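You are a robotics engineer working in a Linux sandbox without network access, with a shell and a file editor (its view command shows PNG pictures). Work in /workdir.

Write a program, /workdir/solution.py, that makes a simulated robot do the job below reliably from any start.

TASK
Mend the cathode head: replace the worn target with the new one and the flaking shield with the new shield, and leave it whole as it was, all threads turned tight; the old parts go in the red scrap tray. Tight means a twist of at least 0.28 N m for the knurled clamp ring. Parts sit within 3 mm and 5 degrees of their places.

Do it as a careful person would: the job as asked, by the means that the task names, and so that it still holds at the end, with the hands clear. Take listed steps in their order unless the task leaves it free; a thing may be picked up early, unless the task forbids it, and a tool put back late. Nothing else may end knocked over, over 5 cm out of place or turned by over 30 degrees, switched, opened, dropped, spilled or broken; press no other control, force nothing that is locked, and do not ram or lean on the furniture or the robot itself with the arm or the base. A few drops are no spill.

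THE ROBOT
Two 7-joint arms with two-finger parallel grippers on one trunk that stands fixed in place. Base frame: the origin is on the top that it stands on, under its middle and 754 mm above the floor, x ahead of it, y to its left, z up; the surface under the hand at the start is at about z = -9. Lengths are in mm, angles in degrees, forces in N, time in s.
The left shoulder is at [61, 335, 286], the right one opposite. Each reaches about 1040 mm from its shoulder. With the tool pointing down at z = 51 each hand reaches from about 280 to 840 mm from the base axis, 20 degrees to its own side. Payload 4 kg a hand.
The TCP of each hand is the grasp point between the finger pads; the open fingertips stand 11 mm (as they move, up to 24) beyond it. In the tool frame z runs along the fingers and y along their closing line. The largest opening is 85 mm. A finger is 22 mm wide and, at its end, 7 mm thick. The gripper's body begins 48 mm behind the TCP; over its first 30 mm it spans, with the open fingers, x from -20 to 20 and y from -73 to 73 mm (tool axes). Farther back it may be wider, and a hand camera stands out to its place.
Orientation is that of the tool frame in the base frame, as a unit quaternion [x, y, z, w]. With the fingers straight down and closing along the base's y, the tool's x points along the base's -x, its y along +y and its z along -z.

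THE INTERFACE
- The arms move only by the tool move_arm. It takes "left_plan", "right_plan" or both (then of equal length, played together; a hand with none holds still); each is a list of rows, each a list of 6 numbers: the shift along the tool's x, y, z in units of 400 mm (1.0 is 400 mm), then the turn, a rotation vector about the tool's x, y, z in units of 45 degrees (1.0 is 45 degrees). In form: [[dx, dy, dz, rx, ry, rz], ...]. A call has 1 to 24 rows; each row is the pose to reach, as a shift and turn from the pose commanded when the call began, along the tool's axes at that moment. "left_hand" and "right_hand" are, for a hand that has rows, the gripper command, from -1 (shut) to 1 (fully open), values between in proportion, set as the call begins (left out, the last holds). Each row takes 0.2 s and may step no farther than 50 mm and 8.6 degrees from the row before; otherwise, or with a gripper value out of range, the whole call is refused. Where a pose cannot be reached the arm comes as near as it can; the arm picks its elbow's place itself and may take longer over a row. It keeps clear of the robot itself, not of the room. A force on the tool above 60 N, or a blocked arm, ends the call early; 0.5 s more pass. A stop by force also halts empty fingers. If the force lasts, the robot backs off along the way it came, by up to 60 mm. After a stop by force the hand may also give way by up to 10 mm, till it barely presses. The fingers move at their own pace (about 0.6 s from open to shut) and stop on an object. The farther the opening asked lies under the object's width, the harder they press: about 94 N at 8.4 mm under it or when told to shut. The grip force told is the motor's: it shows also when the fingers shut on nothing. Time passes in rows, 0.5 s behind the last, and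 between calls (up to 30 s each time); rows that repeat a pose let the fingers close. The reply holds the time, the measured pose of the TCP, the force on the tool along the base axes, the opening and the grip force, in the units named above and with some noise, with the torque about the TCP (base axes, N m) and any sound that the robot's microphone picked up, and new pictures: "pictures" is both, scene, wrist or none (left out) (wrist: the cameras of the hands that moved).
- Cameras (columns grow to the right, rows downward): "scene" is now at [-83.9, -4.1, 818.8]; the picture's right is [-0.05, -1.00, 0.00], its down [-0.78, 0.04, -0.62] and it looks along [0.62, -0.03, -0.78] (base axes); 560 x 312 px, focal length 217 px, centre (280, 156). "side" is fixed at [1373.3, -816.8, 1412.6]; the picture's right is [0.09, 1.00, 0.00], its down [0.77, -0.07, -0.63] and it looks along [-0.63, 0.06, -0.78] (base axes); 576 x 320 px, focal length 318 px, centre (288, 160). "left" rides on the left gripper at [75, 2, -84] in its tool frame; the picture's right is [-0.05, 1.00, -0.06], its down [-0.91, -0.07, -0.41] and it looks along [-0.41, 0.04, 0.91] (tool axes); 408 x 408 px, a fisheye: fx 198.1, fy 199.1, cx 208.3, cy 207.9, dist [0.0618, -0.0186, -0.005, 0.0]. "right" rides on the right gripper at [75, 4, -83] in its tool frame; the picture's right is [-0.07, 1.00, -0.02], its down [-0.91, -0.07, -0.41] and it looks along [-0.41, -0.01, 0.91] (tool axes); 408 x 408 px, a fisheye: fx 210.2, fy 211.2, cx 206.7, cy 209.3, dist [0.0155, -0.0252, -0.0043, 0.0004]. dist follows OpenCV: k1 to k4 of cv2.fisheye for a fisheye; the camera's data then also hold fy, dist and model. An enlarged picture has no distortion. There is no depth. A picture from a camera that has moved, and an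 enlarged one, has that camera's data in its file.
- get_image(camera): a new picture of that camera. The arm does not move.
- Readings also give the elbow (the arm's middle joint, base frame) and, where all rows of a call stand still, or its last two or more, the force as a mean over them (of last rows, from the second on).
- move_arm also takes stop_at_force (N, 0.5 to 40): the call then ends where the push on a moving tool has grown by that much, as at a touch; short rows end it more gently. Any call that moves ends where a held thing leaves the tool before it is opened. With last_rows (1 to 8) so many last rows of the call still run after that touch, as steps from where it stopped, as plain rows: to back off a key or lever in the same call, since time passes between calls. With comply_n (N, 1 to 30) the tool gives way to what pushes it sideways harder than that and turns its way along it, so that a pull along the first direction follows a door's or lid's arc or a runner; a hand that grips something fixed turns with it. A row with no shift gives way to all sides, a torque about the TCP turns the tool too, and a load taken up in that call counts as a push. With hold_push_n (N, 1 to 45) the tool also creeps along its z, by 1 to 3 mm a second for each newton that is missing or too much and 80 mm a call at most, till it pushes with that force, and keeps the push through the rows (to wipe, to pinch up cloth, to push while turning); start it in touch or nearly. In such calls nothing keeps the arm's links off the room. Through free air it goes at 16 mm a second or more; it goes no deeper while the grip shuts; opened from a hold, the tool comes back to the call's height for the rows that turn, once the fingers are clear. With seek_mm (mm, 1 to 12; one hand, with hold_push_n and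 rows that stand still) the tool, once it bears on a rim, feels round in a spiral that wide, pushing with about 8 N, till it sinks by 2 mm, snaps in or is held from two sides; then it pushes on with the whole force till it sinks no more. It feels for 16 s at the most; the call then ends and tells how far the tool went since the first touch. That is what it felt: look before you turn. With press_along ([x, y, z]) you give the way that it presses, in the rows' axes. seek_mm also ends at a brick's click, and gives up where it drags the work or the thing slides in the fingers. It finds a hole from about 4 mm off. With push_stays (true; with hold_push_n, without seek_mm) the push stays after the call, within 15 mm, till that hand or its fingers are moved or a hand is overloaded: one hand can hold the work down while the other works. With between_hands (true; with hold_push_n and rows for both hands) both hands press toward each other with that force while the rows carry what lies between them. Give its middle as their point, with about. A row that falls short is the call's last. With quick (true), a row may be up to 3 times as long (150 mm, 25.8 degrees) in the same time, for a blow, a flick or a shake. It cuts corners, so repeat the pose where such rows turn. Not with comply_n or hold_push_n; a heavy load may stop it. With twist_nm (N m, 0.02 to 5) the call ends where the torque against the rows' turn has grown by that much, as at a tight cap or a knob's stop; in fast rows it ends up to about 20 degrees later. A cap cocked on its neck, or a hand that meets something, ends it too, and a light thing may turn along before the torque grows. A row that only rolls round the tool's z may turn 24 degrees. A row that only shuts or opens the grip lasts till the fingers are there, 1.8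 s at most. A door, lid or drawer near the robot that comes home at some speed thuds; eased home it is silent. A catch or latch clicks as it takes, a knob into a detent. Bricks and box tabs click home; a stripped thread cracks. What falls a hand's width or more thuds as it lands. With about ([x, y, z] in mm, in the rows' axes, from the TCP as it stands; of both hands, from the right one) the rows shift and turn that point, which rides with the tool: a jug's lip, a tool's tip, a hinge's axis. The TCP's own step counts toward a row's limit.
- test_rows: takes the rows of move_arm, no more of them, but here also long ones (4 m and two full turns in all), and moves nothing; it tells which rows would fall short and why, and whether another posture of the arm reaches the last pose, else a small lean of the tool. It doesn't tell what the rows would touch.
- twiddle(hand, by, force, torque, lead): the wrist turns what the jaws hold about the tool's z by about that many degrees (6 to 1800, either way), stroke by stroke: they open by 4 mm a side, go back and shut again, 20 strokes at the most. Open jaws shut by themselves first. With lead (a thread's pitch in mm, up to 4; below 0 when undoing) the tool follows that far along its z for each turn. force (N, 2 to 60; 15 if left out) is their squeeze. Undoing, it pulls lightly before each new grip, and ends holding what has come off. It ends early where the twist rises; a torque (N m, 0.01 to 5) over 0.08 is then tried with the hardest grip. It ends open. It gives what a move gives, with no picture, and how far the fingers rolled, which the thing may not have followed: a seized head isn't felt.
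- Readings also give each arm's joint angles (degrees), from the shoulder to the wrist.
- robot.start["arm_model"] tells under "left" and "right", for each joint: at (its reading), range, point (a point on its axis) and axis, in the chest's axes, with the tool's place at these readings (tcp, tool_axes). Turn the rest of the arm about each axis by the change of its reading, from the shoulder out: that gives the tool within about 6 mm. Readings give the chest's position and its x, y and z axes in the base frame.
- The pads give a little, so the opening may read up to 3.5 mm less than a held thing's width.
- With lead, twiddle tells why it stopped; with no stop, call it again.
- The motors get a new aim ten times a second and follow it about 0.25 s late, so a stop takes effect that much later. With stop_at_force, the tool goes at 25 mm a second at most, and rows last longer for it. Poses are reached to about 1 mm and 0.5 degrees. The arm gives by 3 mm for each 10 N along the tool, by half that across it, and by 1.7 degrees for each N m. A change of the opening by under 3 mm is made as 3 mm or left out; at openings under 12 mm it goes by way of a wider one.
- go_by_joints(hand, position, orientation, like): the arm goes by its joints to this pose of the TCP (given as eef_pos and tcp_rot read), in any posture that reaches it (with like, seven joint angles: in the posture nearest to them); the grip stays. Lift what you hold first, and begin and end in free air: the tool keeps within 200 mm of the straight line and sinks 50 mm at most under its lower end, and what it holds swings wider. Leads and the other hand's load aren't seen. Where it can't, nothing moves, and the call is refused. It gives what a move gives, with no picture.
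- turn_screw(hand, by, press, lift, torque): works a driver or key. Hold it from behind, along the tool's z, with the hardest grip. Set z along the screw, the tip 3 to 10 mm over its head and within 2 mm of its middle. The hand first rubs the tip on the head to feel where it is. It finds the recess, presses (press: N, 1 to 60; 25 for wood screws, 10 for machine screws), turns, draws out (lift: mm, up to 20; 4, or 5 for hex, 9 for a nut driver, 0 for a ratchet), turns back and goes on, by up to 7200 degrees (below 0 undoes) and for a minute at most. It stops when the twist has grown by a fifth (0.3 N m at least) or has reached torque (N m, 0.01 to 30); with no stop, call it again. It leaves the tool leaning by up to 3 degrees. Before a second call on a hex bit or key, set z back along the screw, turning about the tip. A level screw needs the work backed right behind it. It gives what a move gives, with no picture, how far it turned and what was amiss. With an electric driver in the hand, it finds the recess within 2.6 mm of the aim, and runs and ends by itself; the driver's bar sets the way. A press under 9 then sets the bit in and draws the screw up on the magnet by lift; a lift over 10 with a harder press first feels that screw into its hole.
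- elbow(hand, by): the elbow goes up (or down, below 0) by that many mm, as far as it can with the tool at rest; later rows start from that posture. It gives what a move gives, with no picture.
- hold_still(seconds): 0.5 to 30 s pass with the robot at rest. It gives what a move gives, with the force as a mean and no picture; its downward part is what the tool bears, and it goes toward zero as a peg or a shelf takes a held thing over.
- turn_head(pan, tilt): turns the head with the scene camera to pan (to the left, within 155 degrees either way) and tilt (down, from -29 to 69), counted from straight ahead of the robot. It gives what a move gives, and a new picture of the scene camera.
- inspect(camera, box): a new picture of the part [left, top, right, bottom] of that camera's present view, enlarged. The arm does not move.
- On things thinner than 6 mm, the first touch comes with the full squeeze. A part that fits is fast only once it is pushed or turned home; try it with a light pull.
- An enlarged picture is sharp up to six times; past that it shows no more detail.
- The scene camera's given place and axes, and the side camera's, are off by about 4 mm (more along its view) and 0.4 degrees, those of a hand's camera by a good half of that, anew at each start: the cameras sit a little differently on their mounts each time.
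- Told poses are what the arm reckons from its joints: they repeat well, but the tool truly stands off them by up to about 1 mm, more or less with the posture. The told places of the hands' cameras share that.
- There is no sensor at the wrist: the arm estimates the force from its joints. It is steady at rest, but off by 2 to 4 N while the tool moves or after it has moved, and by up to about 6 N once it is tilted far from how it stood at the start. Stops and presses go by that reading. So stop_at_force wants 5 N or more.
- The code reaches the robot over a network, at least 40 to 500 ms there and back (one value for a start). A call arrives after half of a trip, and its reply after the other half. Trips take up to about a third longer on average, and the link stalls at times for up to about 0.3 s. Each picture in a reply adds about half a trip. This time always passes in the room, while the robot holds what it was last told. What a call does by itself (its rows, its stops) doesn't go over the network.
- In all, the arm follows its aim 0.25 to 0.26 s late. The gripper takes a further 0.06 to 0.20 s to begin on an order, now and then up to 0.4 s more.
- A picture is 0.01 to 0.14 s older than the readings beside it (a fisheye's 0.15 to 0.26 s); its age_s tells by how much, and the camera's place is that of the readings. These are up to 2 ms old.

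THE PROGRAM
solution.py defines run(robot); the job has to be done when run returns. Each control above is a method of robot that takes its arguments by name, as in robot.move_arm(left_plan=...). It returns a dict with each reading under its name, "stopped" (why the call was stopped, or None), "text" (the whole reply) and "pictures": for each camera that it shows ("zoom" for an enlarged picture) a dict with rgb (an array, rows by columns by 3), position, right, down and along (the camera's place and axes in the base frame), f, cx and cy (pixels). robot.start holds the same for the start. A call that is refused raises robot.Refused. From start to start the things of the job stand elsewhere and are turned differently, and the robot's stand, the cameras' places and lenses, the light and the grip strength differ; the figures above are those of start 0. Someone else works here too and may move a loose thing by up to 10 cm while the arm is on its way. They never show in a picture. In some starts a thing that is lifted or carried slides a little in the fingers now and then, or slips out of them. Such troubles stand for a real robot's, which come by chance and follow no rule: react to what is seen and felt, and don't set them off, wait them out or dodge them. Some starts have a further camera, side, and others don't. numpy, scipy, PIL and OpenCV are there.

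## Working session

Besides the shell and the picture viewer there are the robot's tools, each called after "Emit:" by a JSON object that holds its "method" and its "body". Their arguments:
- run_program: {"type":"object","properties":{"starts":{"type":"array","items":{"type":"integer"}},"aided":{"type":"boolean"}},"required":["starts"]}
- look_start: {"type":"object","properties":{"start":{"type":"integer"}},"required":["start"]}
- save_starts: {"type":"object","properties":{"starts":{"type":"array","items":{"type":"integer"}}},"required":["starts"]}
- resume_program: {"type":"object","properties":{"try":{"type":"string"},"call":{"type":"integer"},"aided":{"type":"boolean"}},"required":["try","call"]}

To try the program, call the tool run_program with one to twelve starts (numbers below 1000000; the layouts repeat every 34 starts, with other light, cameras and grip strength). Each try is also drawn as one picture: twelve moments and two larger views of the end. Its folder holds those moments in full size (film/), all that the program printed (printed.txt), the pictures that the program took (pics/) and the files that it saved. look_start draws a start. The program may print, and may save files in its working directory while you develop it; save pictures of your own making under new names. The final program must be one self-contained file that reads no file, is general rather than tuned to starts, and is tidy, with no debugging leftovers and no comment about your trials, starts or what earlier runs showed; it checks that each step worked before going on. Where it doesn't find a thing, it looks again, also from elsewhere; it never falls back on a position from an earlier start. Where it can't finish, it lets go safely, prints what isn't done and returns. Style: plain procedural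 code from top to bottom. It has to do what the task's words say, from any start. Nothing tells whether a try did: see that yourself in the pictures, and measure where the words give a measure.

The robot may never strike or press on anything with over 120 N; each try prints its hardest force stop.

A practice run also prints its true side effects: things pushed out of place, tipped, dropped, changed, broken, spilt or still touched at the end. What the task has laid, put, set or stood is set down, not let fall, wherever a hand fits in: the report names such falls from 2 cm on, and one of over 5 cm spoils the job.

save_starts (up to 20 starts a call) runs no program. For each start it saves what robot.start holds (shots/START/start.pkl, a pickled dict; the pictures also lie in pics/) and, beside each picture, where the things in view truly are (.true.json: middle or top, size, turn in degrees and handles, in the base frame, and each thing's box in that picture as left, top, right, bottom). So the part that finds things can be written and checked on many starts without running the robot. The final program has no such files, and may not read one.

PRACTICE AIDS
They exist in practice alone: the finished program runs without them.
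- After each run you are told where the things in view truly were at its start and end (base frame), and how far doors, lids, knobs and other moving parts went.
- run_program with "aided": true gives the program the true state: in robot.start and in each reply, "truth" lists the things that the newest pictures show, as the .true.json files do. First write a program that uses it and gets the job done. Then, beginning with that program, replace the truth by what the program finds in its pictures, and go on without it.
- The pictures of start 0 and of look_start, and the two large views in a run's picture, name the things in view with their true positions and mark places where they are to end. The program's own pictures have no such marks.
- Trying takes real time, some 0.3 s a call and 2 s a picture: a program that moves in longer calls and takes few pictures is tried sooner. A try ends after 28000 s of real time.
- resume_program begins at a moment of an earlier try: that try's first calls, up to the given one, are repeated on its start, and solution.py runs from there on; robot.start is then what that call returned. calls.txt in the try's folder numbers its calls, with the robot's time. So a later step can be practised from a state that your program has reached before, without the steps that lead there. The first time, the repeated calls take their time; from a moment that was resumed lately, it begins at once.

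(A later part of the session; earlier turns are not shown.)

```bash
cd /workdir && cat src/e_handle.py src/f_ring.py src/g_run.py; cat dev/build.sh dev/debug.py dev/lg.sh dev/ed.py
```

```text
def held_pose(hand):
    (p, R), (_, top, axis) = pose(hand), W["held"]
    return p + R @ top, R @ axis


def check_hold(hand):
    name = W["held"][0]
    if W["reply"][hand + "_grip_force"] < 8 or abs(opening(hand) - 2 * shape(name, "radius")) > 3.6:
        record(name, on_board(name, held_pose(hand)[0]), UP)
        record("head", *W["at"]["head"])
        W["held"] = None
        fingers(hand, 2 * shape(name, "radius") + PLAY)
        raise Setback(f"the {name} is not in the fingers")


def measure_hold(hand):
    """Looks how the part sits in the fingers."""
    check_hold(hand)
    name, guess, (p, R) = W["held"][0], held_pose(hand), pose(hand)
    view = close_up(hand, guess[0], shape(name, "radius") + (14 if guess[1][2] > 0 else 45))
    axes = np.array([turn(R[:, 1] * pitch) @ guess[1] for pitch in range(-40, 41, 8)])
    for top, axis, _ in recognise(view, name, guess, grid(18, 2.0) @ R[:, [0, 2, 1]].T, axes, 2.0, 0.5):
        if abs((top - p) @ R[:, 1]) < 4 and abs(axis @ R[:, 1]) < 0.2 and np.linalg.norm(top - guess[0]) < 25:
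            W["held"] = (name, R.T @ (top - p), R.T @ axis)
            return True
    return False


def ease(hand, p, R, point=np.zeros(3), step=8.0, **options):
    """Moves so that this point of the tool arrives truly, making up for what the arm is off its aim by just now."""
    (p0, R0), (p1, R1) = W["aim"][hand], pose(hand)
    return go(hand, p + flat(p0 + R0 @ point - p1 - R1 @ point), R, step, **options)


def clear_of(name, p, R, margin):
    """From a grip on the part, the place above it where the fingertips clear it by this margin."""
    lowest = p[2] + (hand_points(2 * shape(name, "radius")) @ R[2]).min()
    highest = middle_of(name, *W["at"][name])[2] + half_height(name, W["at"][name][1])
    return p + unit(UP - R[:, 1] * R[2, 1]) * (highest - lowest + margin)


def locate(name):
    """Looks where a part is now, unless it is on the head and the hand is just there."""
    if name not in W["mounted"]:
        sight(W["hand"], name)
    elif np.linalg.norm(pose(W["hand"])[0] - top_of(name)) > 150 or not spot(W["hand"], "head", 12):
        sight(W["hand"], "head")


def choose_hand(name, goal):
    return min((plan_grip(hand, name, goal)[0] + 25 * (hand != W["hand"]), hand) for hand in HANDS)


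def fetch(hand, name, goal):
    """Takes hold of a part, in a grip that suits where it is to go, and lifts it clear."""
    width = 2 * shape(name, "radius")
    if hand != W["hand"]:
        use(hand)
        locate(name)
    for _ in range(5):
        (top, axis), (_, p, R) = W["at"][name], plan_grip(hand, name, goal)
        travel(hand, clear_of(name, p, R, 22), R, width + PLAY)
        if not spot(hand, name, 16):
            locate(name)
        elif np.linalg.norm(top_of(name) - top) < 7 and angle(W["at"][name][1], axis) < 4:
            break
    else:
        raise Setback(f"the {name} could not be made out from close by")
    top, axis = W["at"][name]
    p, R = grip_pose(name, top, UP if angle(axis, UP) < 2.5 else axis, R)
    go(hand, clear_of(name, p, R, 5), R, step=8)
    if ease(hand, p, R, step=4, stop_at_force=8) and np.linalg.norm(pose(hand)[0] - p) > 2.5:
        raise Setback(f"the fingers met something on the way to the {name}")
    fingers(hand, width - (7.5 if "shield" in name else 5.0))
    p, R = pose(hand)
    W["held"] = (name, R.T @ (top - p) * [1, 0, 1], R.T @ axis)
    check_hold(hand)
    if name in W["mounted"]:
        draw_off(hand, name)
    else:
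        go(hand, W["aim"][hand][0] + 16 * UP, step=8, rest=2)
    measure_hold(hand)


def draw_off(hand, name):
    """Lifts a part off the head, rocking it under a light pull if it clings, and sees that the head stays behind."""
    (start, R), low = W["aim"][hand], pose(hand)[0][2]
    rocks = [(0, 0)] + [(0, 2.5), (0, -2.5), (2.5, 0), (-2.5, 0), (0, 5), (0, -5), (5, 0), (-5, 0)] * ("shield" in name)
    for x, y in rocks:
        go(hand, start + 5 * UP, turn(x * np.cross(UP, R[:, 1]) + y * R[:, 1]) @ R, step=2, rest=3, lag=9)
        if pose(hand)[0][2] > low + 3.5:
            break
    caught = go(hand, start + 12 * UP, R, step=2, rest=2, stop_at_force=10)
    check_hold(hand)
    if caught or (spot(hand, "head", 12) and top_of("head")[2] > on_board("head", start)[2] + 4):
        go(hand, start, R, step=2)
        release(hand)
        raise Setback(f"the {name} still holds on to the head")
    W["mounted"].discard(name)
    go(hand, start + (shape(name, "height") + 4) * UP, step=6, rest=2)


def release(hand):
    name = W["held"][0]
    record(name, *held_pose(hand))
    W["held"] = None
    fingers(hand, 2 * shape(name, "radius") + PLAY - 3)
    go(hand, clear_of(name, *W["aim"][hand], 24), step=9, rest=3)


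def carry(hand, goal, place):
    """Brings the held part over its place. Gives the pose in which it would stand there."""
    for _ in range(3):
        name, *held = W["held"]
        _, p, R = plan_placing(hand, name, held, goal, place)
        stopped = travel(hand, p, R)
        measure_hold(hand)
        if not stopped and np.linalg.norm(W["held"][1] - held[0]) < 2 and angle(W["held"][2], held[1]) < 2:
            break
    return p, R


def move_part(name, goal):
    """Takes a part to the tray or to a free place on the board, lowers it till it is felt to stand, and lets go."""
    hand = choose_hand(name, goal)[1]
    fetch(hand, name, goal)
    set_down(hand, goal)


def set_down(hand, goal):
    p, R = carry(hand, goal, place_for(hand, W["held"][0], goal))
    go(hand, p - 18 * UP, R, step=2.5, stop_at_force=6)
    check_hold(hand)
    release(hand)


def in_tray(name):
    middle = middle_of(name, *W["at"][name])
    over = middle[2] - half_height(name, W["at"][name][1]) - W["floor"]
    return outside(W["tray"], middle) < -8 and over < TRAY_RIM - 5


def scrap(name):
    """Puts an old part in the tray, and looks that it lies there."""
    for _ in range(4):
        sight_tray(W["hand"])
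        locate(name)
        if in_tray(name):
            return
        move_part(name, "tray")
    raise Stuck(f"the {name} won't stay in the tray")


def seat_error(hand, name):
    """Looks how far a part on the head stands over its place, how far beside it, and how much it is tilted."""
    view = close_up(hand, top_of("head") + 10 * UP, 76)
    if not spot_in(view, "head", W["at"]["head"], 14):
        raise Setback("the head is no longer where it was seen")
    place, shifts = seat_of(name), np.vstack([grid(6, 1.5) + z * UP for z in (0, 4, 8, 12)])
    found = [f for f in recognise(view, name, (place, UP), shifts, UP[None], 2.0)
             if apart(f[0], place) < 9 and -3 < f[0][2] - place[2] < 16]
    if not found:
        raise Setback(f"the {name} is not seen on the head")
    top, axis, _ = found[0]
    record(name, top, axis)
    return top[2] - place[2], apart(top, place), angle(axis, W["at"]["head"][1])


def lower_onto_head(hand, name, nudge):
    """Centres the held part over the post and lowers it till it bears. Tells how far over its place it stands."""
    for _ in range(4):
        head = top_of("head")
        carry(hand, "head", seat_of(name))
        if not (spot(hand, "head", 12) or spot(hand, "head", 120)):
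            sight(hand, "head")
        elif apart(head, top_of("head")) < 4:
            break
    _, top, axis = W["held"]
    place, height, R = seat_of(name), shape(name, "height"), W["aim"][hand][1]
    R = turn(swing(R @ axis, UP)) @ R
    p, foot = place - R @ top, top - axis * height
    clear = (max([POST_TOP] + [SEATS[part] for part in W["mounted"]]) - SEATS[name]) * W["scale"] + height
    for gap in (5.5, 2.5):
        ease(hand, p + nudge + (clear + gap) * UP, R, foot, step=2)
    ease(hand, p + nudge - 5 * UP, R, foot, step=1.5, stop_at_force=6)
    check_hold(hand)
    return held_pose(hand)[0][2] - place[2]


def press_home(hand):
    """Pushes the held part on, harder each time and at last rocking it, till it is heard to snap in."""
    for force, rock in ((14, 0), (28, 0), (45, 0), (45, 1.5)):
        if "snap" not in W["heard"]:
            p, R = W["aim"][hand]
            poses = [(p, turn(rock * heading(45 * k)) @ R) for k in range(9)] + [(p, R)]
            play(hand, poses, hold_push_n=force, press_along=(-R[2]).tolist())


def mount(name, proud):
    """Puts a part on the head; it has found its way in once it stands less than proud over its place."""
    for _ in range(5):
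        locate(name)
        cost, hand = choose_hand(name, "head")
        if cost < 60 and angle(W["at"][name][1], UP) < 40:
            break
        move_part(name, "board")
    fetch(hand, name, "head")
    W["heard"] = ""
    for nudge in [0 * UP, 0 * UP] + [0.9 * heading(degrees) for degrees in (0, 180, 90, 270)]:
        if lower_onto_head(hand, name, nudge) < proud:
            if name == "new shield":
                press_home(hand)
            break
    release(hand)
    over, beside, tilt = seat_error(hand, name)
    if over > (5 if name == "clamp ring" else 1.2) or beside > 2 or tilt > 2.5:
        raise Setback(f"the {name} does not sit in its place")
    W["mounted"].add(name)


PITCH, STROKE, TWIST = 1.0, 264.0, 0.65


def ring_hand():
    """The hand that stands best straight over the head."""
    def cost(hand):
        far = apart(top_of("head"), shoulder(hand))
        return far / 10 + max(far - 720, 238 - far, 0) * 10 + 15 * (hand != W["hand"])

    return use(min(HANDS, key=cost))


def ring_pose(hand, roll):
    return grip_pose("clamp ring", top_of("clamp ring"), UP, frame(bearing(top_of("head") - shoulder(hand)) + roll))


def straddle_ring(hand):
    """Brings the open fingers down on both sides of the ring."""
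    locate("clamp ring")
    p, R = ring_pose(hand, 0)
    travel(hand, p + 40 * UP, R, 2 * shape("clamp ring", "radius") + PLAY)
    seat_error(hand, "clamp ring")
    p, R = ring_pose(hand, 0)
    go(hand, p + 21 * UP, R, step=8)
    if ease(hand, p, R, step=4, stop_at_force=8):
        rise(hand)
        raise Setback("the fingers met something on the way to the clamp ring")


def roll_by(hand, degrees, step, lead=0.0, rest=0, **options):
    """Rolls the tool clockwise as seen from above, going down by lead for each turn."""
    p, R = W["aim"][hand]
    turns = np.linspace(0, degrees, int(abs(degrees) / step) + 2)
    poses = [(p - UP * lead * a / 360, R @ turn([0, 0, a])) for a in turns]
    return play(hand, poses[:1] * 3 * ("hold_push_n" in options) + poses[1:] + poses[-1:] * rest, **options)


def wind_back(hand, roll):
    """Opens the fingers and rolls to where a stroke begins. Tells how far the ring stands over its tight place."""
    fingers(hand, 2 * shape("clamp ring", "radius") + PLAY)
    roll_by(hand, roll_of(hand, *W["aim"][hand]) - roll, 22, rest=4)
    return seat_error(hand, "clamp ring")[0]


def clasp_ring(hand, roll, squeeze):
    ease(hand, *ring_pose(hand, roll))
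    fingers(hand, 2 * shape("clamp ring", "radius") - squeeze)
    if abs(opening(hand) - 2 * shape("clamp ring", "radius")) > 3.6:
        fingers(hand, 2 * shape("clamp ring", "radius") + PLAY)
        raise Setback("the clamp ring is not in the fingers")


def unscrew_ring():
    """Turns the ring back, pressing the head down to break it loose, till it rises no more."""
    hand = ring_hand()
    straddle_ring(hand)
    over = wind_back(hand, -STROKE / 2)
    for _ in range(14):
        clasp_ring(hand, -STROKE / 2, 10)
        first = 24.0 * (over < 0.4)
        if first:
            roll_by(hand, -first, 3, hold_push_n=18)
        roll_by(hand, first - STROKE, 18, PITCH)
        before, over = over, wind_back(hand, -STROKE / 2)
        if over > 1.5 and over - before < 0.35:
            break
    go(hand, W["aim"][hand][0] + 38 * UP, step=10)


def take_ring_off():
    if "clamp ring" in W["mounted"]:
        unscrew_ring()
    locate("clamp ring")
    move_part("clamp ring", "board")


def tighten_ring():
    """Runs the ring down till it stops, then twists it, with the head pressed down, till it turns no farther."""
    hand = ring_hand()
    straddle_ring(hand)
    stopped = False
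    for _ in range(14):
        if wind_back(hand, STROKE / 2) < 0.6 and stopped:
            break
        clasp_ring(hand, STROKE / 2, 5)
        stopped = roll_by(hand, STROKE, 13.5, PITCH, hold_push_n=10, twist_nm=0.35)
    else:
        raise Stuck("the clamp ring does not run down its thread")
    for _ in range(5):
        clasp_ring(hand, STROKE / 2, 12)
        stopped = roll_by(hand, 20, 1, hold_push_n=20, twist_nm=TWIST)
        turned = STROKE / 2 - roll_of(hand, *pose(hand))
        wind_back(hand, STROKE / 2)
        if stopped and turned < 5:
            break
    else:
        print("The clamp ring is down, but its last twist could not be confirmed.")
    go(hand, W["aim"][hand][0] + 38 * UP, step=10)


def run(robot):
    begin(robot)
    steps = [("the kit is found", find_kit),
             ("the head is measured", ring_hand),
             ("the flaking shield is in the tray", scrap, "flaking shield"),
             ("the clamp ring is off", take_ring_off),
             ("the worn target is in the tray", scrap, "worn target"),
             ("the new target is in", mount, "new target", 1.0),
             ("the clamp ring is on", mount, "clamp ring", 6.0),
             ("the clamp ring is tight", tighten_ring),
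             ("the new shield is on", mount, "new shield", 7.0)]
    try:
        while steps:
            persist(*steps[0][1:])
            steps.pop(0)
    except (Stuck, robot.Refused) as reason:
        print(f"Stopped because {reason}. Not done:", "; ".join(step[0] for step in steps))
    for hand in HANDS:
        rise(hand)
        park(hand)
#!/bin/bash
cd /workdir
cat src/[a-z]_*.py > solution.py
[ "$1" = final ] || cat dev/debug.py >> solution.py
python -m py_compile solution.py && wc -l solution.py


# ---------------- development logging ----------------
import pickle, time, traceback, copy
np.set_printoptions(suppress=True, linewidth=220, precision=2)
DBG = dict(calls=0, depth=0, truth={}, snaps={})
def _short(v):
    if isinstance(v, np.ndarray):
        if v.shape == (3, 3):
            l, a = lean_and_azimuth(v); return "R(az%.0f,lean%.1f)" % (a, np.linalg.norm(l))
        return str(v.round(2) if np.abs(v).max() > 1.01 else v.round(3)) if v.size < 12 else "arr"
    if isinstance(v, dict): return "view" if "rgb" in v else "{" + ",".join(_short(x) for x in v.values()) + "}"
    if isinstance(v, (list, tuple)): return "(" + ",".join(_short(x) for x in v[:4]) + ")"
    if isinstance(v, float): return "%.2f" % v
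    if callable(v): return getattr(v, "__name__", "f")
    return str(v)[:110]
LOG = open("log.txt", "w")
_print = print
def print(*a):
    _print(*a); _print(*a, file=LOG, flush=True)
def _log(*a): _print("%4d %5.0f" % (DBG["calls"], W["reply"]["time_s"]), " " * DBG["depth"], *a, file=LOG, flush=True)
def _true(name):
    t = DBG["truth"].get({"head": "cathode head", "clamp ring": "knurled clamp ring"}.get(name, name))
    return "" if not t else "TRUE %s %s tilt %s yaw %s" % (t["centre"][:2], t["foot_top_z"], t.get("tilt"), t["yaw"])
def _wrap(name, enter=False, after=None):
    f = globals()[name]
    def g(*a, **k):
        if enter: _log(">", name, *[_short(x) for x in a])
        DBG["depth"] += 1
        try: r = f(*a, **k)
        finally: DBG["depth"] -= 1
        if after: _log(name, *[_short(x[0] if isinstance(x, tuple) else x) for x in a], "->", _short(r), after(r, *a))
        return r
    g.__name__ = name
    globals()[name] = g
for _n in "fetch set_down move_part unscrew_ring tighten_ring sight release survey scrap mount take_ring_off".split(): _wrap(_n, True)
_wrap("spot_in", after=lambda r, v, n, *a: (_short(top_of(n)) + " tilt %.1f " % angle(W["at"][n][1], UP) + " q %s " % DBG.get("q") if r else "") + _true(n))
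_wrap("measure_hold", after=lambda r, h: _short(W["held"]) + " q %s w %.1f" % (DBG.get("q"), opening(h)))
_wrap("calibrate", after=lambda r, h: "trim %s scale %.4f floor %.1f bal %s" % (W["trim"][h], W["scale"], W["floor"], W["balance"]))
_wrap("find_kit", after=lambda r: "%s %s scale %s " % (_short(W["board"]), _short(W["tray"]), W["scale"]) + " ".join(n + _short(top_of(n)) for n in ("head", "new target", "new shield")))
_wrap("sight_tray", after=lambda r, h: _short(W["tray"]))
for _n in "seat_error lower_onto_head plan_grip".split(): _wrap(_n, after=lambda *a: "")
_recognise = recognise
def recognise(*a, **k):
    r = _recognise(*a, **k); DBG["q"] = [round(x[2], 2) for x in r[:1]]; return r
class _Robot:
    def __init__(s, r): s.r = r; s.start = r.start; s.Refused = r.Refused
    def __getattr__(s, n):
        def call(**k):
            r = getattr(s.r, n)(**k); DBG["calls"] += 1
            for t in r.get("truth") or []: DBG["truth"][t["name"]] = t
            if n == "move_arm":
                h = "left" if "left_plan" in k else "right"
                o = {a: b for a, b in k.items() if not a.endswith("_plan")}
                snd = [l for l in r["text"].split("\n") if "sound" in l.lower() or "heard" in l.lower()]
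                if r["stopped"] or snd or set(o) - {h + "_hand"} or (o and len(k[h + "_plan"]) == 1):
                    R = Rotation.from_quat(r[h + "_tcp_rot"]).as_matrix()
                    _log("  move", {a[:9]: _short(b) for a, b in o.items()}, r[h + "_eef_pos"], _short(R), "F", r[h + "_wrist_force"], "T", r[h + "_torque"][2], "w", r[h + "_gripper_width"], "g", r[h + "_grip_force"], (r["stopped"] or "")[:110], *snd)
            return r
        return call
_persist = persist
def persist(step, *a):
    if DBG["depth"] == 0 and step is not calibrate:
        DBG["n"] = DBG.get("n", 0) + 1
        if DBG["n"] < DBG.get("skip", 0): return
        DBG["snaps"][DBG["calls"]] = copy.deepcopy({k: v for k, v in W.items() if k not in ("robot", "reply", "lens")} | dict(n=DBG["n"], lens={h: {k: v for k, v in l.items() if k != "rgb"} for h, l in W["lens"].items()}))
    return _persist(step, *a)
_run = run
def run(robot):
    try: _run(_Robot(robot))
    except Exception: print(traceback.format_exc())
    _log("END cpu %.0f" % time.process_time())
    pickle.dump(DBG["snaps"], open("snaps.pkl", "wb"))
#!/bin/bash
# usage: lg.sh run from to [exclude-regex]
r=/workdir/runs/${1/_/_start}
awk -v a=$2 -v b=$3 '($1+0>=a && $1+0<=b && $1 ~ /^[0-9]+$/){p=1} ($1 ~ /^[0-9]+$/ && ($1+0>b || $1+0<a)){p=0} p' $r/log.txt | grep -v "${4:-XXXX}" | sed 's/stopped in row/row/; s/(right hand)//; s/(left hand)//; s/spot_in view//; s/the force on the tool changed by as much as was asked.*now l[a-z]*/FORCE/; s/the torque grew by the amount asked.*/TWIST/; s/the force on the tool changed.*now l*/FORCE/; s/  */ /g; s/\[ /[/g' | cut -c1-${W:-190}
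def rep(f,a,b,n=1):
    f='/workdir/'+f if '/' in f else __import__('glob').glob('/workdir/src/%s_*.py'%f)[0]
    s=open(f).read()
    assert s.count(a)>=1 and (n==0 or s.count(a)==n),(f,s.count(a),a[:70])
    open(f,'w').write(s.replace(a,b))
def fn(f,name,b):
    import re
    f=__import__('glob').glob('/workdir/src/%s_*.py'%f)[0]
    s=open(f).read()
    m=re.search(r'^def %s\(.*?(?=^\S|\Z)'%name,s,re.S|re.M); assert m,name
    open(f,'w').write(s[:m.start()]+(b.strip('\n')+'\n\n\n' if b else '')+s[m.end():])
```

```bash
cd /workdir && grep -n "> mount\|> scrap\|Trying\|END" runs/017_start0/log.txt | cut -c1-150; ls runs/017_start0
```

```text
11:  26    67  > scrap flaking shield
79:Trying again: the clamp ring is not in the fingers
100: 123   251  > scrap worn target
118:Trying again: the worn target is not in the fingers
119: 140   278  > scrap worn target
140: 162   313  > mount new target 1.00
152:Trying again: the new target is not in the fingers
153: 171   327  > mount new target 1.00
172: 190   356  > mount clamp ring 6.00
224: 247   477  > mount new shield 7.00
248:Trying again: the new shield does not sit in its place
249: 271   527  > mount new shield 7.00
275:Trying again: the new shield does not sit in its place
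276: 297   575  > mount new shield 7.00
302:Trying again: the new shield does not sit in its place
303: 323   624  > mount new shield 7.00
328: 351   676  END cpu 34
calls.txt
film
film.png
log.txt
pics
printed.txt
snaps.pkl
solution.py
```

```bash
cd /workdir && W=230 dev/lg.sh 017_0 247 351
```

```text
 247 477 > mount new shield 7.00
 247 477 > sight right new shield
 250 483 new shield [554.28 -228.62 33.27] 40 -> True [548.74 -219.56 33.39] tilt 3.4 q [0.88] TRUE [549.0, -220.0] [-9.0, 35.0] tilt 0 yaw -23.0
 250 483 plan_grip left new shield head -> (8.51,[547.93 -218.45 28.89],R(az-49,lean6.2)) 
 250 483 plan_grip right new shield head -> (7.38,[548.71 -219.3 28.92],R(az13,lean3.4)) 
 250 483 > fetch right new shield head
 250 483 plan_grip right new shield head -> (7.38,[548.71 -219.3 28.92],R(az13,lean3.4)) 
 252 489 new shield [548.74 -219.56 33.39] 16 -> True [548.76 -219.73 35.32] tilt 0.2 q [0.93] TRUE [549.0, -220.0] [-9.0, 35.0] tilt 0 yaw -23.0
 254 490 move {'stop_at_f': '8'} [549.2, -219.5, 30.7] R(az13,lean0.3) F [-0.9, 1.6, 2.1] T 0.37 w 71.3 g 0.0 
 255 492 move {'right_han': '0.19'} [549.2, -219.5, 30.7] R(az13,lean0.2) F [-1.0, 1.9, 2.2] T 0.36 w 58.1 g 56.1 
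 257 496 measure_hold right -> True (new shield,[-0.72 -0.38 -4.54],[0. -0. -1.]) q [0.72] w 58.1
 259 501 measure_hold right -> True (new shield,[-0.54 -0.1 -4.54],[0. 0. -1.]) q [0.78] w 58.1
 260 501 head [712.27 -74.76 12.3 ] 12 -> True [712.01 -74.67 12.03] tilt 0.0 q [0.83] TRUE [712.0, -75.0] [-1.0, 40.0] tilt 0 yaw -6.0
 263 504 move {'stop_at_f': '6'} [712.3, -74.6, 57.7] R(az21,lean0.3) F [-2.8, 1.6, 0.0] T 0.2 w 58.1 g 56.0 
 264 509 move {'stop_at_f': '6'} [712.6, -74.4, 53.7] R(az21,lean0.3) F [-1.2, 1.1, -0.1] T 0.28 w 58.1 g 56.2 row 8 : FORCE
 264 512 lower_onto_head right new shield [0. 0. 0.] -> 1.66 
 265 512 move {'hold_push': '14', 'press_alo': '(-0.00,-0.00,1.00)'} [713.0, -74.2, 53.5] R(az21,lean0.5) F [-5.4, -1.5, 12.5] T 0.29 w 58.1 g 55.9 
 266 514 move {'hold_push': '28', 'press_alo': '(-0.01,-0.00,1.00)'} [715.1, -73.7, 48.2] R(az21,lean0.8) F [-7.8, -0.6, 26.4] T 0.27 w 58.1 g 56.2 
 267 517 move {'hold_push': '45', 'press_alo': '(-0.01,-0.00,1.00)'} [718.4, -71.9, 31.6] R(az22,lean0.9) F [-8.3, -8.0, 44.3] T -0.18 w 58.1 g 56.7 
 268 520 move {'hold_push': '45', 'press_alo': '(-0.02,-0.00,1.00)'} [719.3, -71.5, 31.7] R(az21,lean1.3) F [-5.6, -7.2, 41.6] T -0.45 w 58.1 g 55.9 
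 268 522 > release right
 269 522 move {'right_han': '0.61'} [718.4, -72.0, 31.8] R(az21,lean1.1) F [-3.1, 1.6, 1.4] T 0.26 w 68.9 g 0.0 
 271 527 head [712.01 -74.67 12.03] 14 -> True [712.11 -74.74 12.52] tilt 0.1 q [0.61] TRUE [712.0, -75.0] [-1.0, 40.0] tilt 0 yaw -6.0
 271 527 seat_error right new shield -> (1.31,0.37,0.34) 
Trying again: the new shield does not sit in its place
 271 527 > mount new shield 7.00
 271 527 > sight right new shield
 274 532 new shield [711.76 -74.55 58.38] 40 -> True [711.99 -74.37 56.56] tilt 12.3 q [0.62] TRUE [712.0, -74.0] [14.0, 58.0] tilt 0 yaw -14.0
 274 532 plan_grip left new shield head -> (22.29,[711.92 -74.5 51.87],R(az28,lean21.0)) 
 274 532 plan_grip right new shield head -> (15.93,[712.91 -73.98 52.2 ],R(az21,lean12.0)) 
 274 532 > fetch right new shield head
 274 532 plan_grip right new shield head -> (15.93,[712.91 -73.98 52.2 ],R(az21,lean12.0)) 
 276 537 new shield [711.99 -74.37 56.56] 16 -> True [711.81 -74.72 58.15] tilt 0.5 q [0.93] TRUE [712.0, -74.0] [14.0, 58.0] tilt 0 yaw -14.0
 276 537 plan_grip right new shield head -> (14.39,[711.89 -74.71 53.68],R(az21,lean0.3)) 
 278 540 new shield [711.81 -74.72 58.15] 16 -> True [711.92 -74.24 58.46] tilt 0.2 q [0.91] TRUE [712.0, -74.0] [14.0, 58.0] tilt 0 yaw -14.0
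 280 542 move {'stop_at_f': '8'} [711.2, -74.3, 53.2] R(az22,lean0.2) F [-0.6, 2.5, 3.5] T 0.29 w 71.3 g 0.1 
 281 544 move {'right_han': '0.19'} [711.6, -74.6, 53.9] R(az22,lean0.4) F [-2.3, 2.2, 2.6] T 0.28 w 58.1 g 55.7 
 283 547 measure_hold right -> True (new shield,[0.27 -0.26 -4.22],[-0. 0. -1.]) q [0.78] w 58.1
 285 550 measure_hold right -> True (new shield,[0.15 0.26 -4.55],[-0. 0. -1.]) q [0.78] w 58.1
 286 550 head [712.11 -74.74 12.52] 12 -> True [712.27 -74.73 12.26] tilt 0.1 q [0.85] TRUE [712.0, -75.0] [-1.0, 40.0] tilt 0 yaw -6.0
 289 553 move {'stop_at_f': '6'} [712.3, -74.8, 58.7] R(az22,lean0.4) F [-2.7, 1.6, 1.0] T 0.26 w 58.1 g 55.6 
 290 558 move {'stop_at_f': '6'} [712.2, -74.5, 54.1] R(az22,lean0.4) F [-3.1, 2.4, 1.5] T 0.23 w 58.1 g 55.5 row 8 : FORCE
 290 560 lower_onto_head right new shield [0. 0. 0.] -> 1.85 
 291 560 move {'hold_push': '14', 'press_alo': '(0.01,-0.00,1.00)'} [712.3, -74.4, 53.9] R(az22,lean0.3) F [-8.6, 0.3, 13.2] T 0.22 w 58.1 g 56.4 
 292 563 move {'hold_push': '28', 'press_alo': '(0.00,-0.00,1.00)'} [714.5, -73.5, 48.9] R(az22,lean0.3) F [-10.6, -0.3, 25.8] T 0.33 w 58.1 g 56.6 
 293 566 move {'hold_push': '45', 'press_alo': '(-0.00,-0.00,1.00)'} [718.8, -71.7, 31.6] R(az22,lean0.6) F [-8.5, -6.2, 43.0] T 0.4 w 58.1 g 56.6 
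 294 568 move {'hold_push': '45', 'press_alo': '(-0.01,-0.01,1.00)'} [719.8, -71.5, 31.7] R(az21,lean0.8) F [-7.6, 1.0, 48.7] T 0.21 w 58.1 g 55.9 
 294 571 > release right
 295 571 move {'right_han': '0.61'} [719.8, -71.8, 31.7] R(az21,lean0.9) F [-1.0, 3.0, -0.8] T 0.1 w 68.9 g 0.1 
 297 575 head [712.27 -74.73 12.26] 14 -> True [712.21 -74.62 12.3 ] tilt 0.1 q [0.59] TRUE [713.0, -75.0] [-1.0, 40.0] tilt 0 yaw -6.0
 297 575 seat_error right new shield -> (1.28,0.53,0.37) 
Trying again: the new shield does not sit in its place
 297 575 > mount new shield 7.00
 297 575 > sight right new shield
 300 580 new shield [712.54 -74.33 58.12] 40 -> True [712.68 -74.05 55.82] tilt 11.5 q [0.62] TRUE [713.0, -74.0] [14.0, 58.0] tilt 0 yaw -13.0
 300 580 plan_grip left new shield head -> (21.99,[712.45 -74.24 51.09],R(az28,lean21.0)) 
 300 580 plan_grip right new shield head -> (16.03,[713.42 -73.71 51.42],R(az21,lean12.0)) 
 300 580 > fetch right new shield head
 300 580 plan_grip right new shield head -> (16.03,[713.42 -73.71 51.42],R(az21,lean12.0)) 
 302 585 new shield [712.68 -74.05 55.82] 16 -> True [712.88 -74.43 58.3 ] tilt 0.4 q [0.92] TRUE [713.0, -74.0] [14.0, 58.0] tilt 0 yaw -13.0
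 302 585 plan_grip right new shield head -> (14.61,[712.96 -74.42 53.83],R(az21,lean0.3)) 
 304 588 new shield [712.88 -74.43 58.3 ] 16 -> True [712.77 -74.44 58.23] tilt 0.2 q [0.92] TRUE [713.0, -74.0] [14.0, 58.0] tilt 0 yaw -13.0
 306 590 move {'stop_at_f': '8'} [712.0, -74.3, 53.3] R(az21,lean0.5) F [-2.0, 3.2, 0.7] T 0.35 w 72.0 g 0.2 
 307 592 move {'right_han': '0.19'} [712.1, -74.4, 53.8] R(az21,lean0.5) F [-1.3, 3.4, 0.5] T 0.33 w 58.1 g 55.8 
 309 595 measure_hold right -> True (new shield,[0.35 -0.02 -4.51],[-0.01 0. -1. ]) q [0.79] w 58.1
 311 598 measure_hold right -> True (new shield,[0.18 -0.24 -4.77],[-0.01 0. -1. ]) q [0.79] w 58.1
 312 598 head [712.21 -74.62 12.3 ] 12 -> True [712.1 -74.6 12.41] tilt 0.1 q [0.85] TRUE [713.0, -75.0] [-1.0, 40.0] tilt 0 yaw -6.0
 315 601 move {'stop_at_f': '6'} [711.6, -75.0, 58.1] R(az21,lean0.5) F [-0.6, 1.7, 1.0] T 0.16 w 58.1 g 56.0 
 316 606 move {'stop_at_f': '6'} [712.3, -74.7, 54.1] R(az21,lean0.5) F [-2.2, 1.1, 1.0] T 0.23 w 58.1 g 56.0 row 8 : FORCE
 316 608 lower_onto_head right new shield [0. 0. 0.] -> 1.91 
 317 608 move {'hold_push': '14', 'press_alo': '(0.01,-0.00,1.00)'} [712.4, -74.6, 53.9] R(az21,lean0.2) F [-7.3, 1.1, 14.2] T 0.22 w 58.1 g 56.3 
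 318 611 move {'hold_push': '28', 'press_alo': '(0.00,-0.00,1.00)'} [714.1, -73.8, 49.3] R(az21,lean0.3) F [-8.9, -1.8, 25.8] T 0.09 w 58.1 g 56.3 
 319 614 move {'hold_push': '45', 'press_alo': '(-0.01,-0.00,1.00)'} [717.9, -72.9, 31.7] R(az21,lean0.6) F [-12.0, -2.5, 45.5] T 0.49 w 57.1 g 52.9 
 320 616 move {'hold_push': '45', 'press_alo': '(-0.01,-0.00,1.00)'} [718.6, -72.4, 31.4] R(az21,lean0.4) F [-11.6, 6.1, 41.9] T -0.09 w 57.6 g 53.3 
 320 619 > release right
 321 619 move {'right_han': '0.61'} [718.5, -72.7, 30.7] R(az21,lean0.2) F [-1.3, 3.7, 1.1] T 0.11 w 68.4 g 0.9 
 323 624 head [712.1 -74.6 12.41] 14 -> True [712.23 -74.61 12.36] tilt 0.1 q [0.59] TRUE [713.0, -74.0] [-1.0, 40.0] tilt 0 yaw -6.0
 323 624 seat_error right new shield -> (1.29,0.44,0.26) 
Trying again: the new shield does not sit in its place
 323 624 > mount new shield 7.00
 323 624 > sight right new shield
 326 629 new shield [712.6 -74.64 58.19] 40 -> True [712.95 -74.54 56.21] tilt 11.8 q [0.62] TRUE [713.0, -75.0] [14.0, 58.0] tilt 0 yaw -5.0
 326 629 plan_grip left new shield head -> (22.44,[712.62 -74.4 51.48],R(az13,lean21.2)) 
 326 629 plan_grip right new shield head -> (15.30,[713.74 -74.15 51.82],R(az21,lean12.0)) 
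 326 629 > fetch right new shield head
 326 629 plan_grip right new shield head -> (15.30,[713.74 -74.15 51.82],R(az21,lean12.0)) 
 328 634 new shield [712.95 -74.54 56.21] 16 -> True [712.61 -74.73 58.48] tilt 0.5 q [0.93] TRUE [713.0, -75.0] [14.0, 58.0] tilt 0 yaw -5.0
 328 634 plan_grip right new shield head -> (15.15,[712.68 -74.74 54. ],R(az21,lean0.4)) 
 330 637 new shield [712.61 -74.73 58.48] 16 -> True [712.76 -74.67 58.16] tilt 0.2 q [0.92] TRUE [713.0, -75.0] [14.0, 58.0] tilt 0 yaw -5.0
 332 638 move {'stop_at_f': '8'} [712.0, -74.3, 53.8] R(az22,lean0.3) F [-2.0, 2.7, 2.0] T 0.19 w 72.7 g 0.2 
 333 640 move {'right_han': '0.19'} [712.2, -74.3, 53.9] R(az22,lean0.3) F [-2.0, 2.6, 1.8] T 0.17 w 57.6 g 56.2 
 335 644 measure_hold right -> True (new shield,[0.34 -0.16 -4.49],[0. -0.01 -1. ]) q [0.79] w 57.6
 337 647 measure_hold right -> True (new shield,[0.24 -0.16 -4.37],[0. -0.01 -1. ]) q [0.78] w 57.6
 338 647 head [712.23 -74.61 12.36] 12 -> True [712.48 -74.42 12.34] tilt 0.1 q [0.84] TRUE [713.0, -74.0] [-1.0, 40.0] tilt 0 yaw -6.0
 341 649 move {'stop_at_f': '6'} [712.0, -74.7, 59.3] R(az22,lean0.7) F [-1.5, 2.3, 0.5] T 0.3 w 57.6 g 55.9 
 342 655 move {'stop_at_f': '6'} [712.2, -74.7, 54.1] R(az22,lean0.7) F [-1.8, 2.0, 1.3] T 0.17 w 57.6 g 56.2 row 8 : FORCE
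 342 657 lower_onto_head right new shield [0. 0. 0.] -> 1.58 
 343 657 move {'hold_push': '14', 'press_alo': '(-0.00,0.01,1.00)'} [712.5, -74.6, 53.9] R(az22,lean0.6) F [-5.4, 0.1, 13.4] T 0.14 w 57.6 g 55.7 
 344 660 move {'hold_push': '28', 'press_alo': '(-0.00,0.01,1.00)'} [712.8, -74.5, 53.4] R(az22,lean0.8) F [-13.6, -3.1, 27.8] T 0.09 w 57.6 g 56.4 
 345 662 move {'hold_push': '45', 'press_alo': '(-0.01,0.01,1.00)'} [718.2, -72.3, 31.7] R(az22,lean1.1) F [-10.8, -1.5, 39.8] T 0.29 w 57.1 g 55.0 heard: snap
 345 665 > release right
 346 665 move {'right_han': '0.61'} [718.2, -72.1, 30.5] R(az22,lean1.0) F [-1.5, 2.6, -0.3] T 0.23 w 68.4 g 0.0 
 348 669 head [712.48 -74.42 12.34] 14 -> True [712.28 -74.52 12.57] tilt 0.3 q [0.6] TRUE [713.0, -74.0] [-1.0, 40.0] tilt 0 yaw -6.0
 348 669 seat_error right new shield -> (0.05,0.14,0.24) 
 351 676 END cpu 34
```

```bash
cd /workdir && W=230 dev/lg.sh 017_12 20 135 "hold_push\|seat_error\|right_han\|left_han\| head \["
```

```text
 25 58 move {'stop_at_f': '6'} [645.3, -115.8, 41.3] R(az20,lean0.1) F [-0.6, -0.2, 2.9] T -0.04 w 0.0 g 47.2 row 15 : FORCE
 26 63 calibrate right -> None trim [0.25 0.42 -0.2 0.05 0.08 0.1 ] scale 1.0789 floor 2.2 bal [0.89 0.98 1.15]
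 26 63 > scrap flaking shield
 28 66 sight_tray right -> None {[874.95 -217.35 0. ],[80.68 57.88],168.69}
 28 66 > sight right head
 30 68 > move_part flaking shield tray
 30 68 plan_grip left flaking shield tray -> (13.56,[701.85 -92.38 53.63],R(az-33,lean48.0)) 
 30 68 plan_grip right flaking shield tray -> (9.97,[703.03 -95.09 54.84],R(az20,lean24.0)) 
 30 68 > fetch right flaking shield tray
 30 68 plan_grip right flaking shield tray -> (9.97,[703.03 -95.09 54.84],R(az20,lean24.0)) 
 32 75 flaking shield [704.92 -94.4 65.42] 16 -> True [704.46 -93.68 66.29] tilt 0.5 q [0.87] TRUE [706.0, -94.0] [16.0, 65.0] tilt 0 yaw -33.0
 34 76 move {'stop_at_f': '8'} [702.5, -94.0, 55.3] R(az20,lean23.9) F [0.6, 1.2, 1.4] T -0.15 w 77.2 g 0.1 
 37 81 move {} [701.4, -94.6, 60.4] R(az20,lean26.2) F [-3.3, -1.0, -1.3] T -0.31 w 63.5 g 38.6 heard: pop
 38 83 move {'stop_at_f': '10'} [702.1, -94.6, 67.0] R(az20,lean23.9) F [-0.7, 1.0, -1.6] T -0.15 w 63.5 g 38.5 
 41 87 measure_hold right -> True (flaking shield,[6.9 -0.43 -9.36],[0.41 -0.01 -0.91]) q [0.81] w 63.5
 41 87 > set_down right tray
 43 92 measure_hold right -> True (flaking shield,[7.3 -0.05 -8.45],[0.41 0. -0.91]) q [0.85] w 63.5
 44 92 move {'stop_at_f': '6'} [902.2, -218.2, 44.3] R(az8,lean24.2) F [-1.3, 2.2, -0.2] T -0.13 w 63.5 g 38.7 row 8 : FORCE
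 44 95 > release right
 48 102 sight_tray right -> None {[844.38 -213.98 0. ],[55.43 50.03],78.69}
 48 102 > sight right flaking shield
 50 103 flaking shield [905.37 -217.77 55. ] 40 -> True [905.43 -217.56 52.93] tilt 0.1 q [0.87] TRUE [907.0, -218.0] [5.0, 54.0] tilt 0 yaw -42.0
 50 103 > move_part flaking shield tray
 50 103 plan_grip left flaking shield tray -> (104.76,[901.49 -216.32 40.52],R(az-18,lean57.0)) 
 50 103 plan_grip right flaking shield tray -> (9.06,[903.47 -219.1 42.11],R(az38,lean30.0)) 
 50 103 > fetch right flaking shield tray
 50 103 plan_grip right flaking shield tray -> (9.06,[903.47 -219.1 42.11],R(az38,lean30.0)) 
 52 108 flaking shield [905.43 -217.56 52.93] 16 -> True [905.15 -218.2 54.67] tilt 0.2 q [0.98] TRUE [907.0, -218.0] [5.0, 54.0] tilt 0 yaw -42.0
 54 110 move {'stop_at_f': '8'} [903.9, -219.8, 43.6] R(az37,lean30.1) F [-0.1, 0.9, 0.2] T 0.01 w 76.9 g 0.1 
 57 115 measure_hold right -> True (flaking shield,[7.62 -0.11 -8.17],[0.51 -0.01 -0.86]) q [0.87] w 63.2
 57 115 > set_down right tray
 59 118 measure_hold right -> True (flaking shield,[7.23 0.16 -8.17],[0.51 -0.01 -0.86]) q [0.85] w 63.2
 60 118 move {'stop_at_f': '6'} [842.8, -214.4, 44.5] R(az8,lean30.6) F [-0.8, -1.2, 0.6] T 0.06 w 63.2 g 35.0 row 8 : FORCE
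 60 121 > release right
 64 127 sight_tray right -> None {[875.48 -217.2 0. ],[80.92 57.63],168.69}
 64 127 > sight right flaking shield
 66 129 flaking shield [844.87 -214.32 55.21] 40 -> True [845.1 -214.48 53.52] tilt 0.2 q [0.91] TRUE [846.0, -215.0] [5.0, 54.0] tilt 0 yaw -71.0
 66 129 > take_ring_off
 66 129 > unscrew_ring
 66 129 > sight right head
 72 136 move {'stop_at_f': '8'} [705.1, -93.1, 63.5] R(az20,lean0.3) F [0.2, 1.0, 1.5] T 0.22 w 67.1 g 0.0 
 108 215 > move_part clamp ring board
 108 215 plan_grip left clamp ring board -> (9.79,[703.84 -93.76 63.25],R(az-33,lean9.0)) 
 108 215 plan_grip right clamp ring board -> (7.37,[705.32 -94.77 63.4 ],R(az20,lean0.0)) 
 108 215 > fetch right clamp ring board
 108 215 plan_grip right clamp ring board -> (7.37,[705.32 -94.77 63.4 ],R(az20,lean0.0)) 
 111 222 clamp ring [705.34 -94.76 60.07] 16 -> True [705.47 -94.05 63.47] tilt 0.0 q [0.81] TRUE [706.0, -94.0] [39.0, 62.0] tilt 0 yaw -152.0
 113 224 move {'stop_at_f': '8'} [705.9, -93.4, 66.4] R(az20,lean0.2) F [0.8, 0.4, 1.0] T -0.1 w 66.8 g 0.0 
 116 228 move {'stop_at_f': '10'} [705.7, -93.8, 77.8] R(az20,lean0.2) F [-0.7, 0.7, -2.2] T -0.15 w 53.3 g 23.7 
 119 232 measure_hold right -> True (clamp ring,[-1.18 0.21 2.55],[0. -0. -1.]) q [0.88] w 53.3
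 119 232 > set_down right board
 121 236 measure_hold right -> True (clamp ring,[-1.18 -0.12 7.86],[-0. 0. -1.]) q [0.94] w 53.3
 123 238 measure_hold right -> True (clamp ring,[-0.81 -0.22 7.66],[-0. 0. -1.]) q [0.93] w 53.3
 124 238 move {'stop_at_f': '6'} [546.6, -94.2, 33.5] R(az26,lean0.3) F [-1.5, 0.6, 1.9] T -0.04 w 53.3 g 23.6 row 9 : FORCE
 124 241 > release right
 126 244 > scrap worn target
 129 248 sight_tray right -> None {[874.81 -217.76 0. ],[80.3 57.38],169.70}
 129 248 > sight right head
 131 250 > move_part worn target tray
 131 250 plan_grip left worn target tray -> (198.63,[694.31 -87.79 70.61],R(az-33,lean54.0)) 
 131 250 plan_grip right worn target tray -> (26.14,[704.37 -94.43 72.01],R(az20,lean0.0)) 
 131 250 > fetch right worn target tray
 131 250 plan_grip right worn target tray -> (26.14,[704.37 -94.43 72.01],R(az20,lean0.0)) 
 133 261 worn target [704.37 -94.42 56.84] 16 -> True [705.16 -94. 57.3 ] tilt 0.2 q [0.99] TRUE [706.0, -94.0] [44.0, 56.0] tilt 0 yaw -33.0
 135 263 move {'stop_at_f': '8'} [705.0, -94.0, 72.1] R(az20,lean0.1) F [-2.0, -0.7, 0.0] T -0.02 w 54.0 g 0.1 
```

View /workdir/runs/017_start12/film.png

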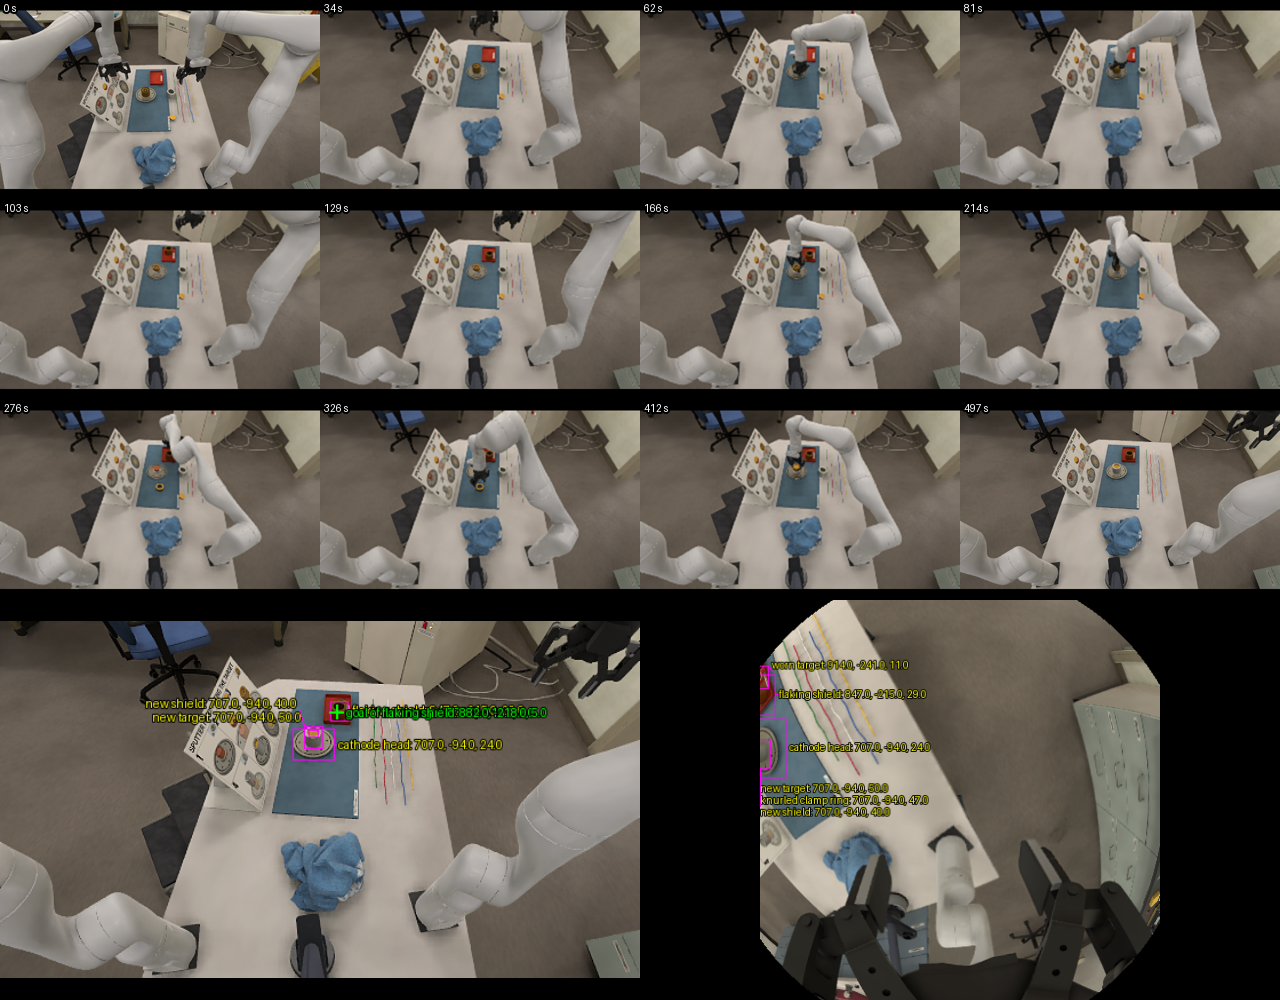

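```bash
cd /workdir && cat dev/pics.py; python dev/pics.py 017_12 28 48 64 129
```

```text
import sys,glob,json,re
import numpy as np
from PIL import Image
sys.path.insert(0,'/workdir/dev')
def zooms(run):
    calls=[int(l.split()[0]) for l in open(run+'/calls.txt') if l.strip().endswith('inspect')]
    fs=sorted(glob.glob(run+'/pics/*_zoom.png'),key=lambda f:int(re.findall(r'(\d+)_zoom',f)[0]))
    return dict(zip(calls[len(calls)-len(fs):],fs))
def load(f):
    d=json.load(open(f[:-4]+'.json')); d['rgb']=np.array(Image.open(f).convert('RGB')); return d
if __name__=='__main__':
    from mont import mont
    fs=[]
    for a in sys.argv[1:]:
        if '_' in a: Z=zooms('/workdir/runs/'+a.replace('_','_start'))
        else: fs.append(Z[int(a)])
    mont(fs,'/workdir/dev/m.png',min(len(fs),4),408 if len(fs)<5 else 340)
```

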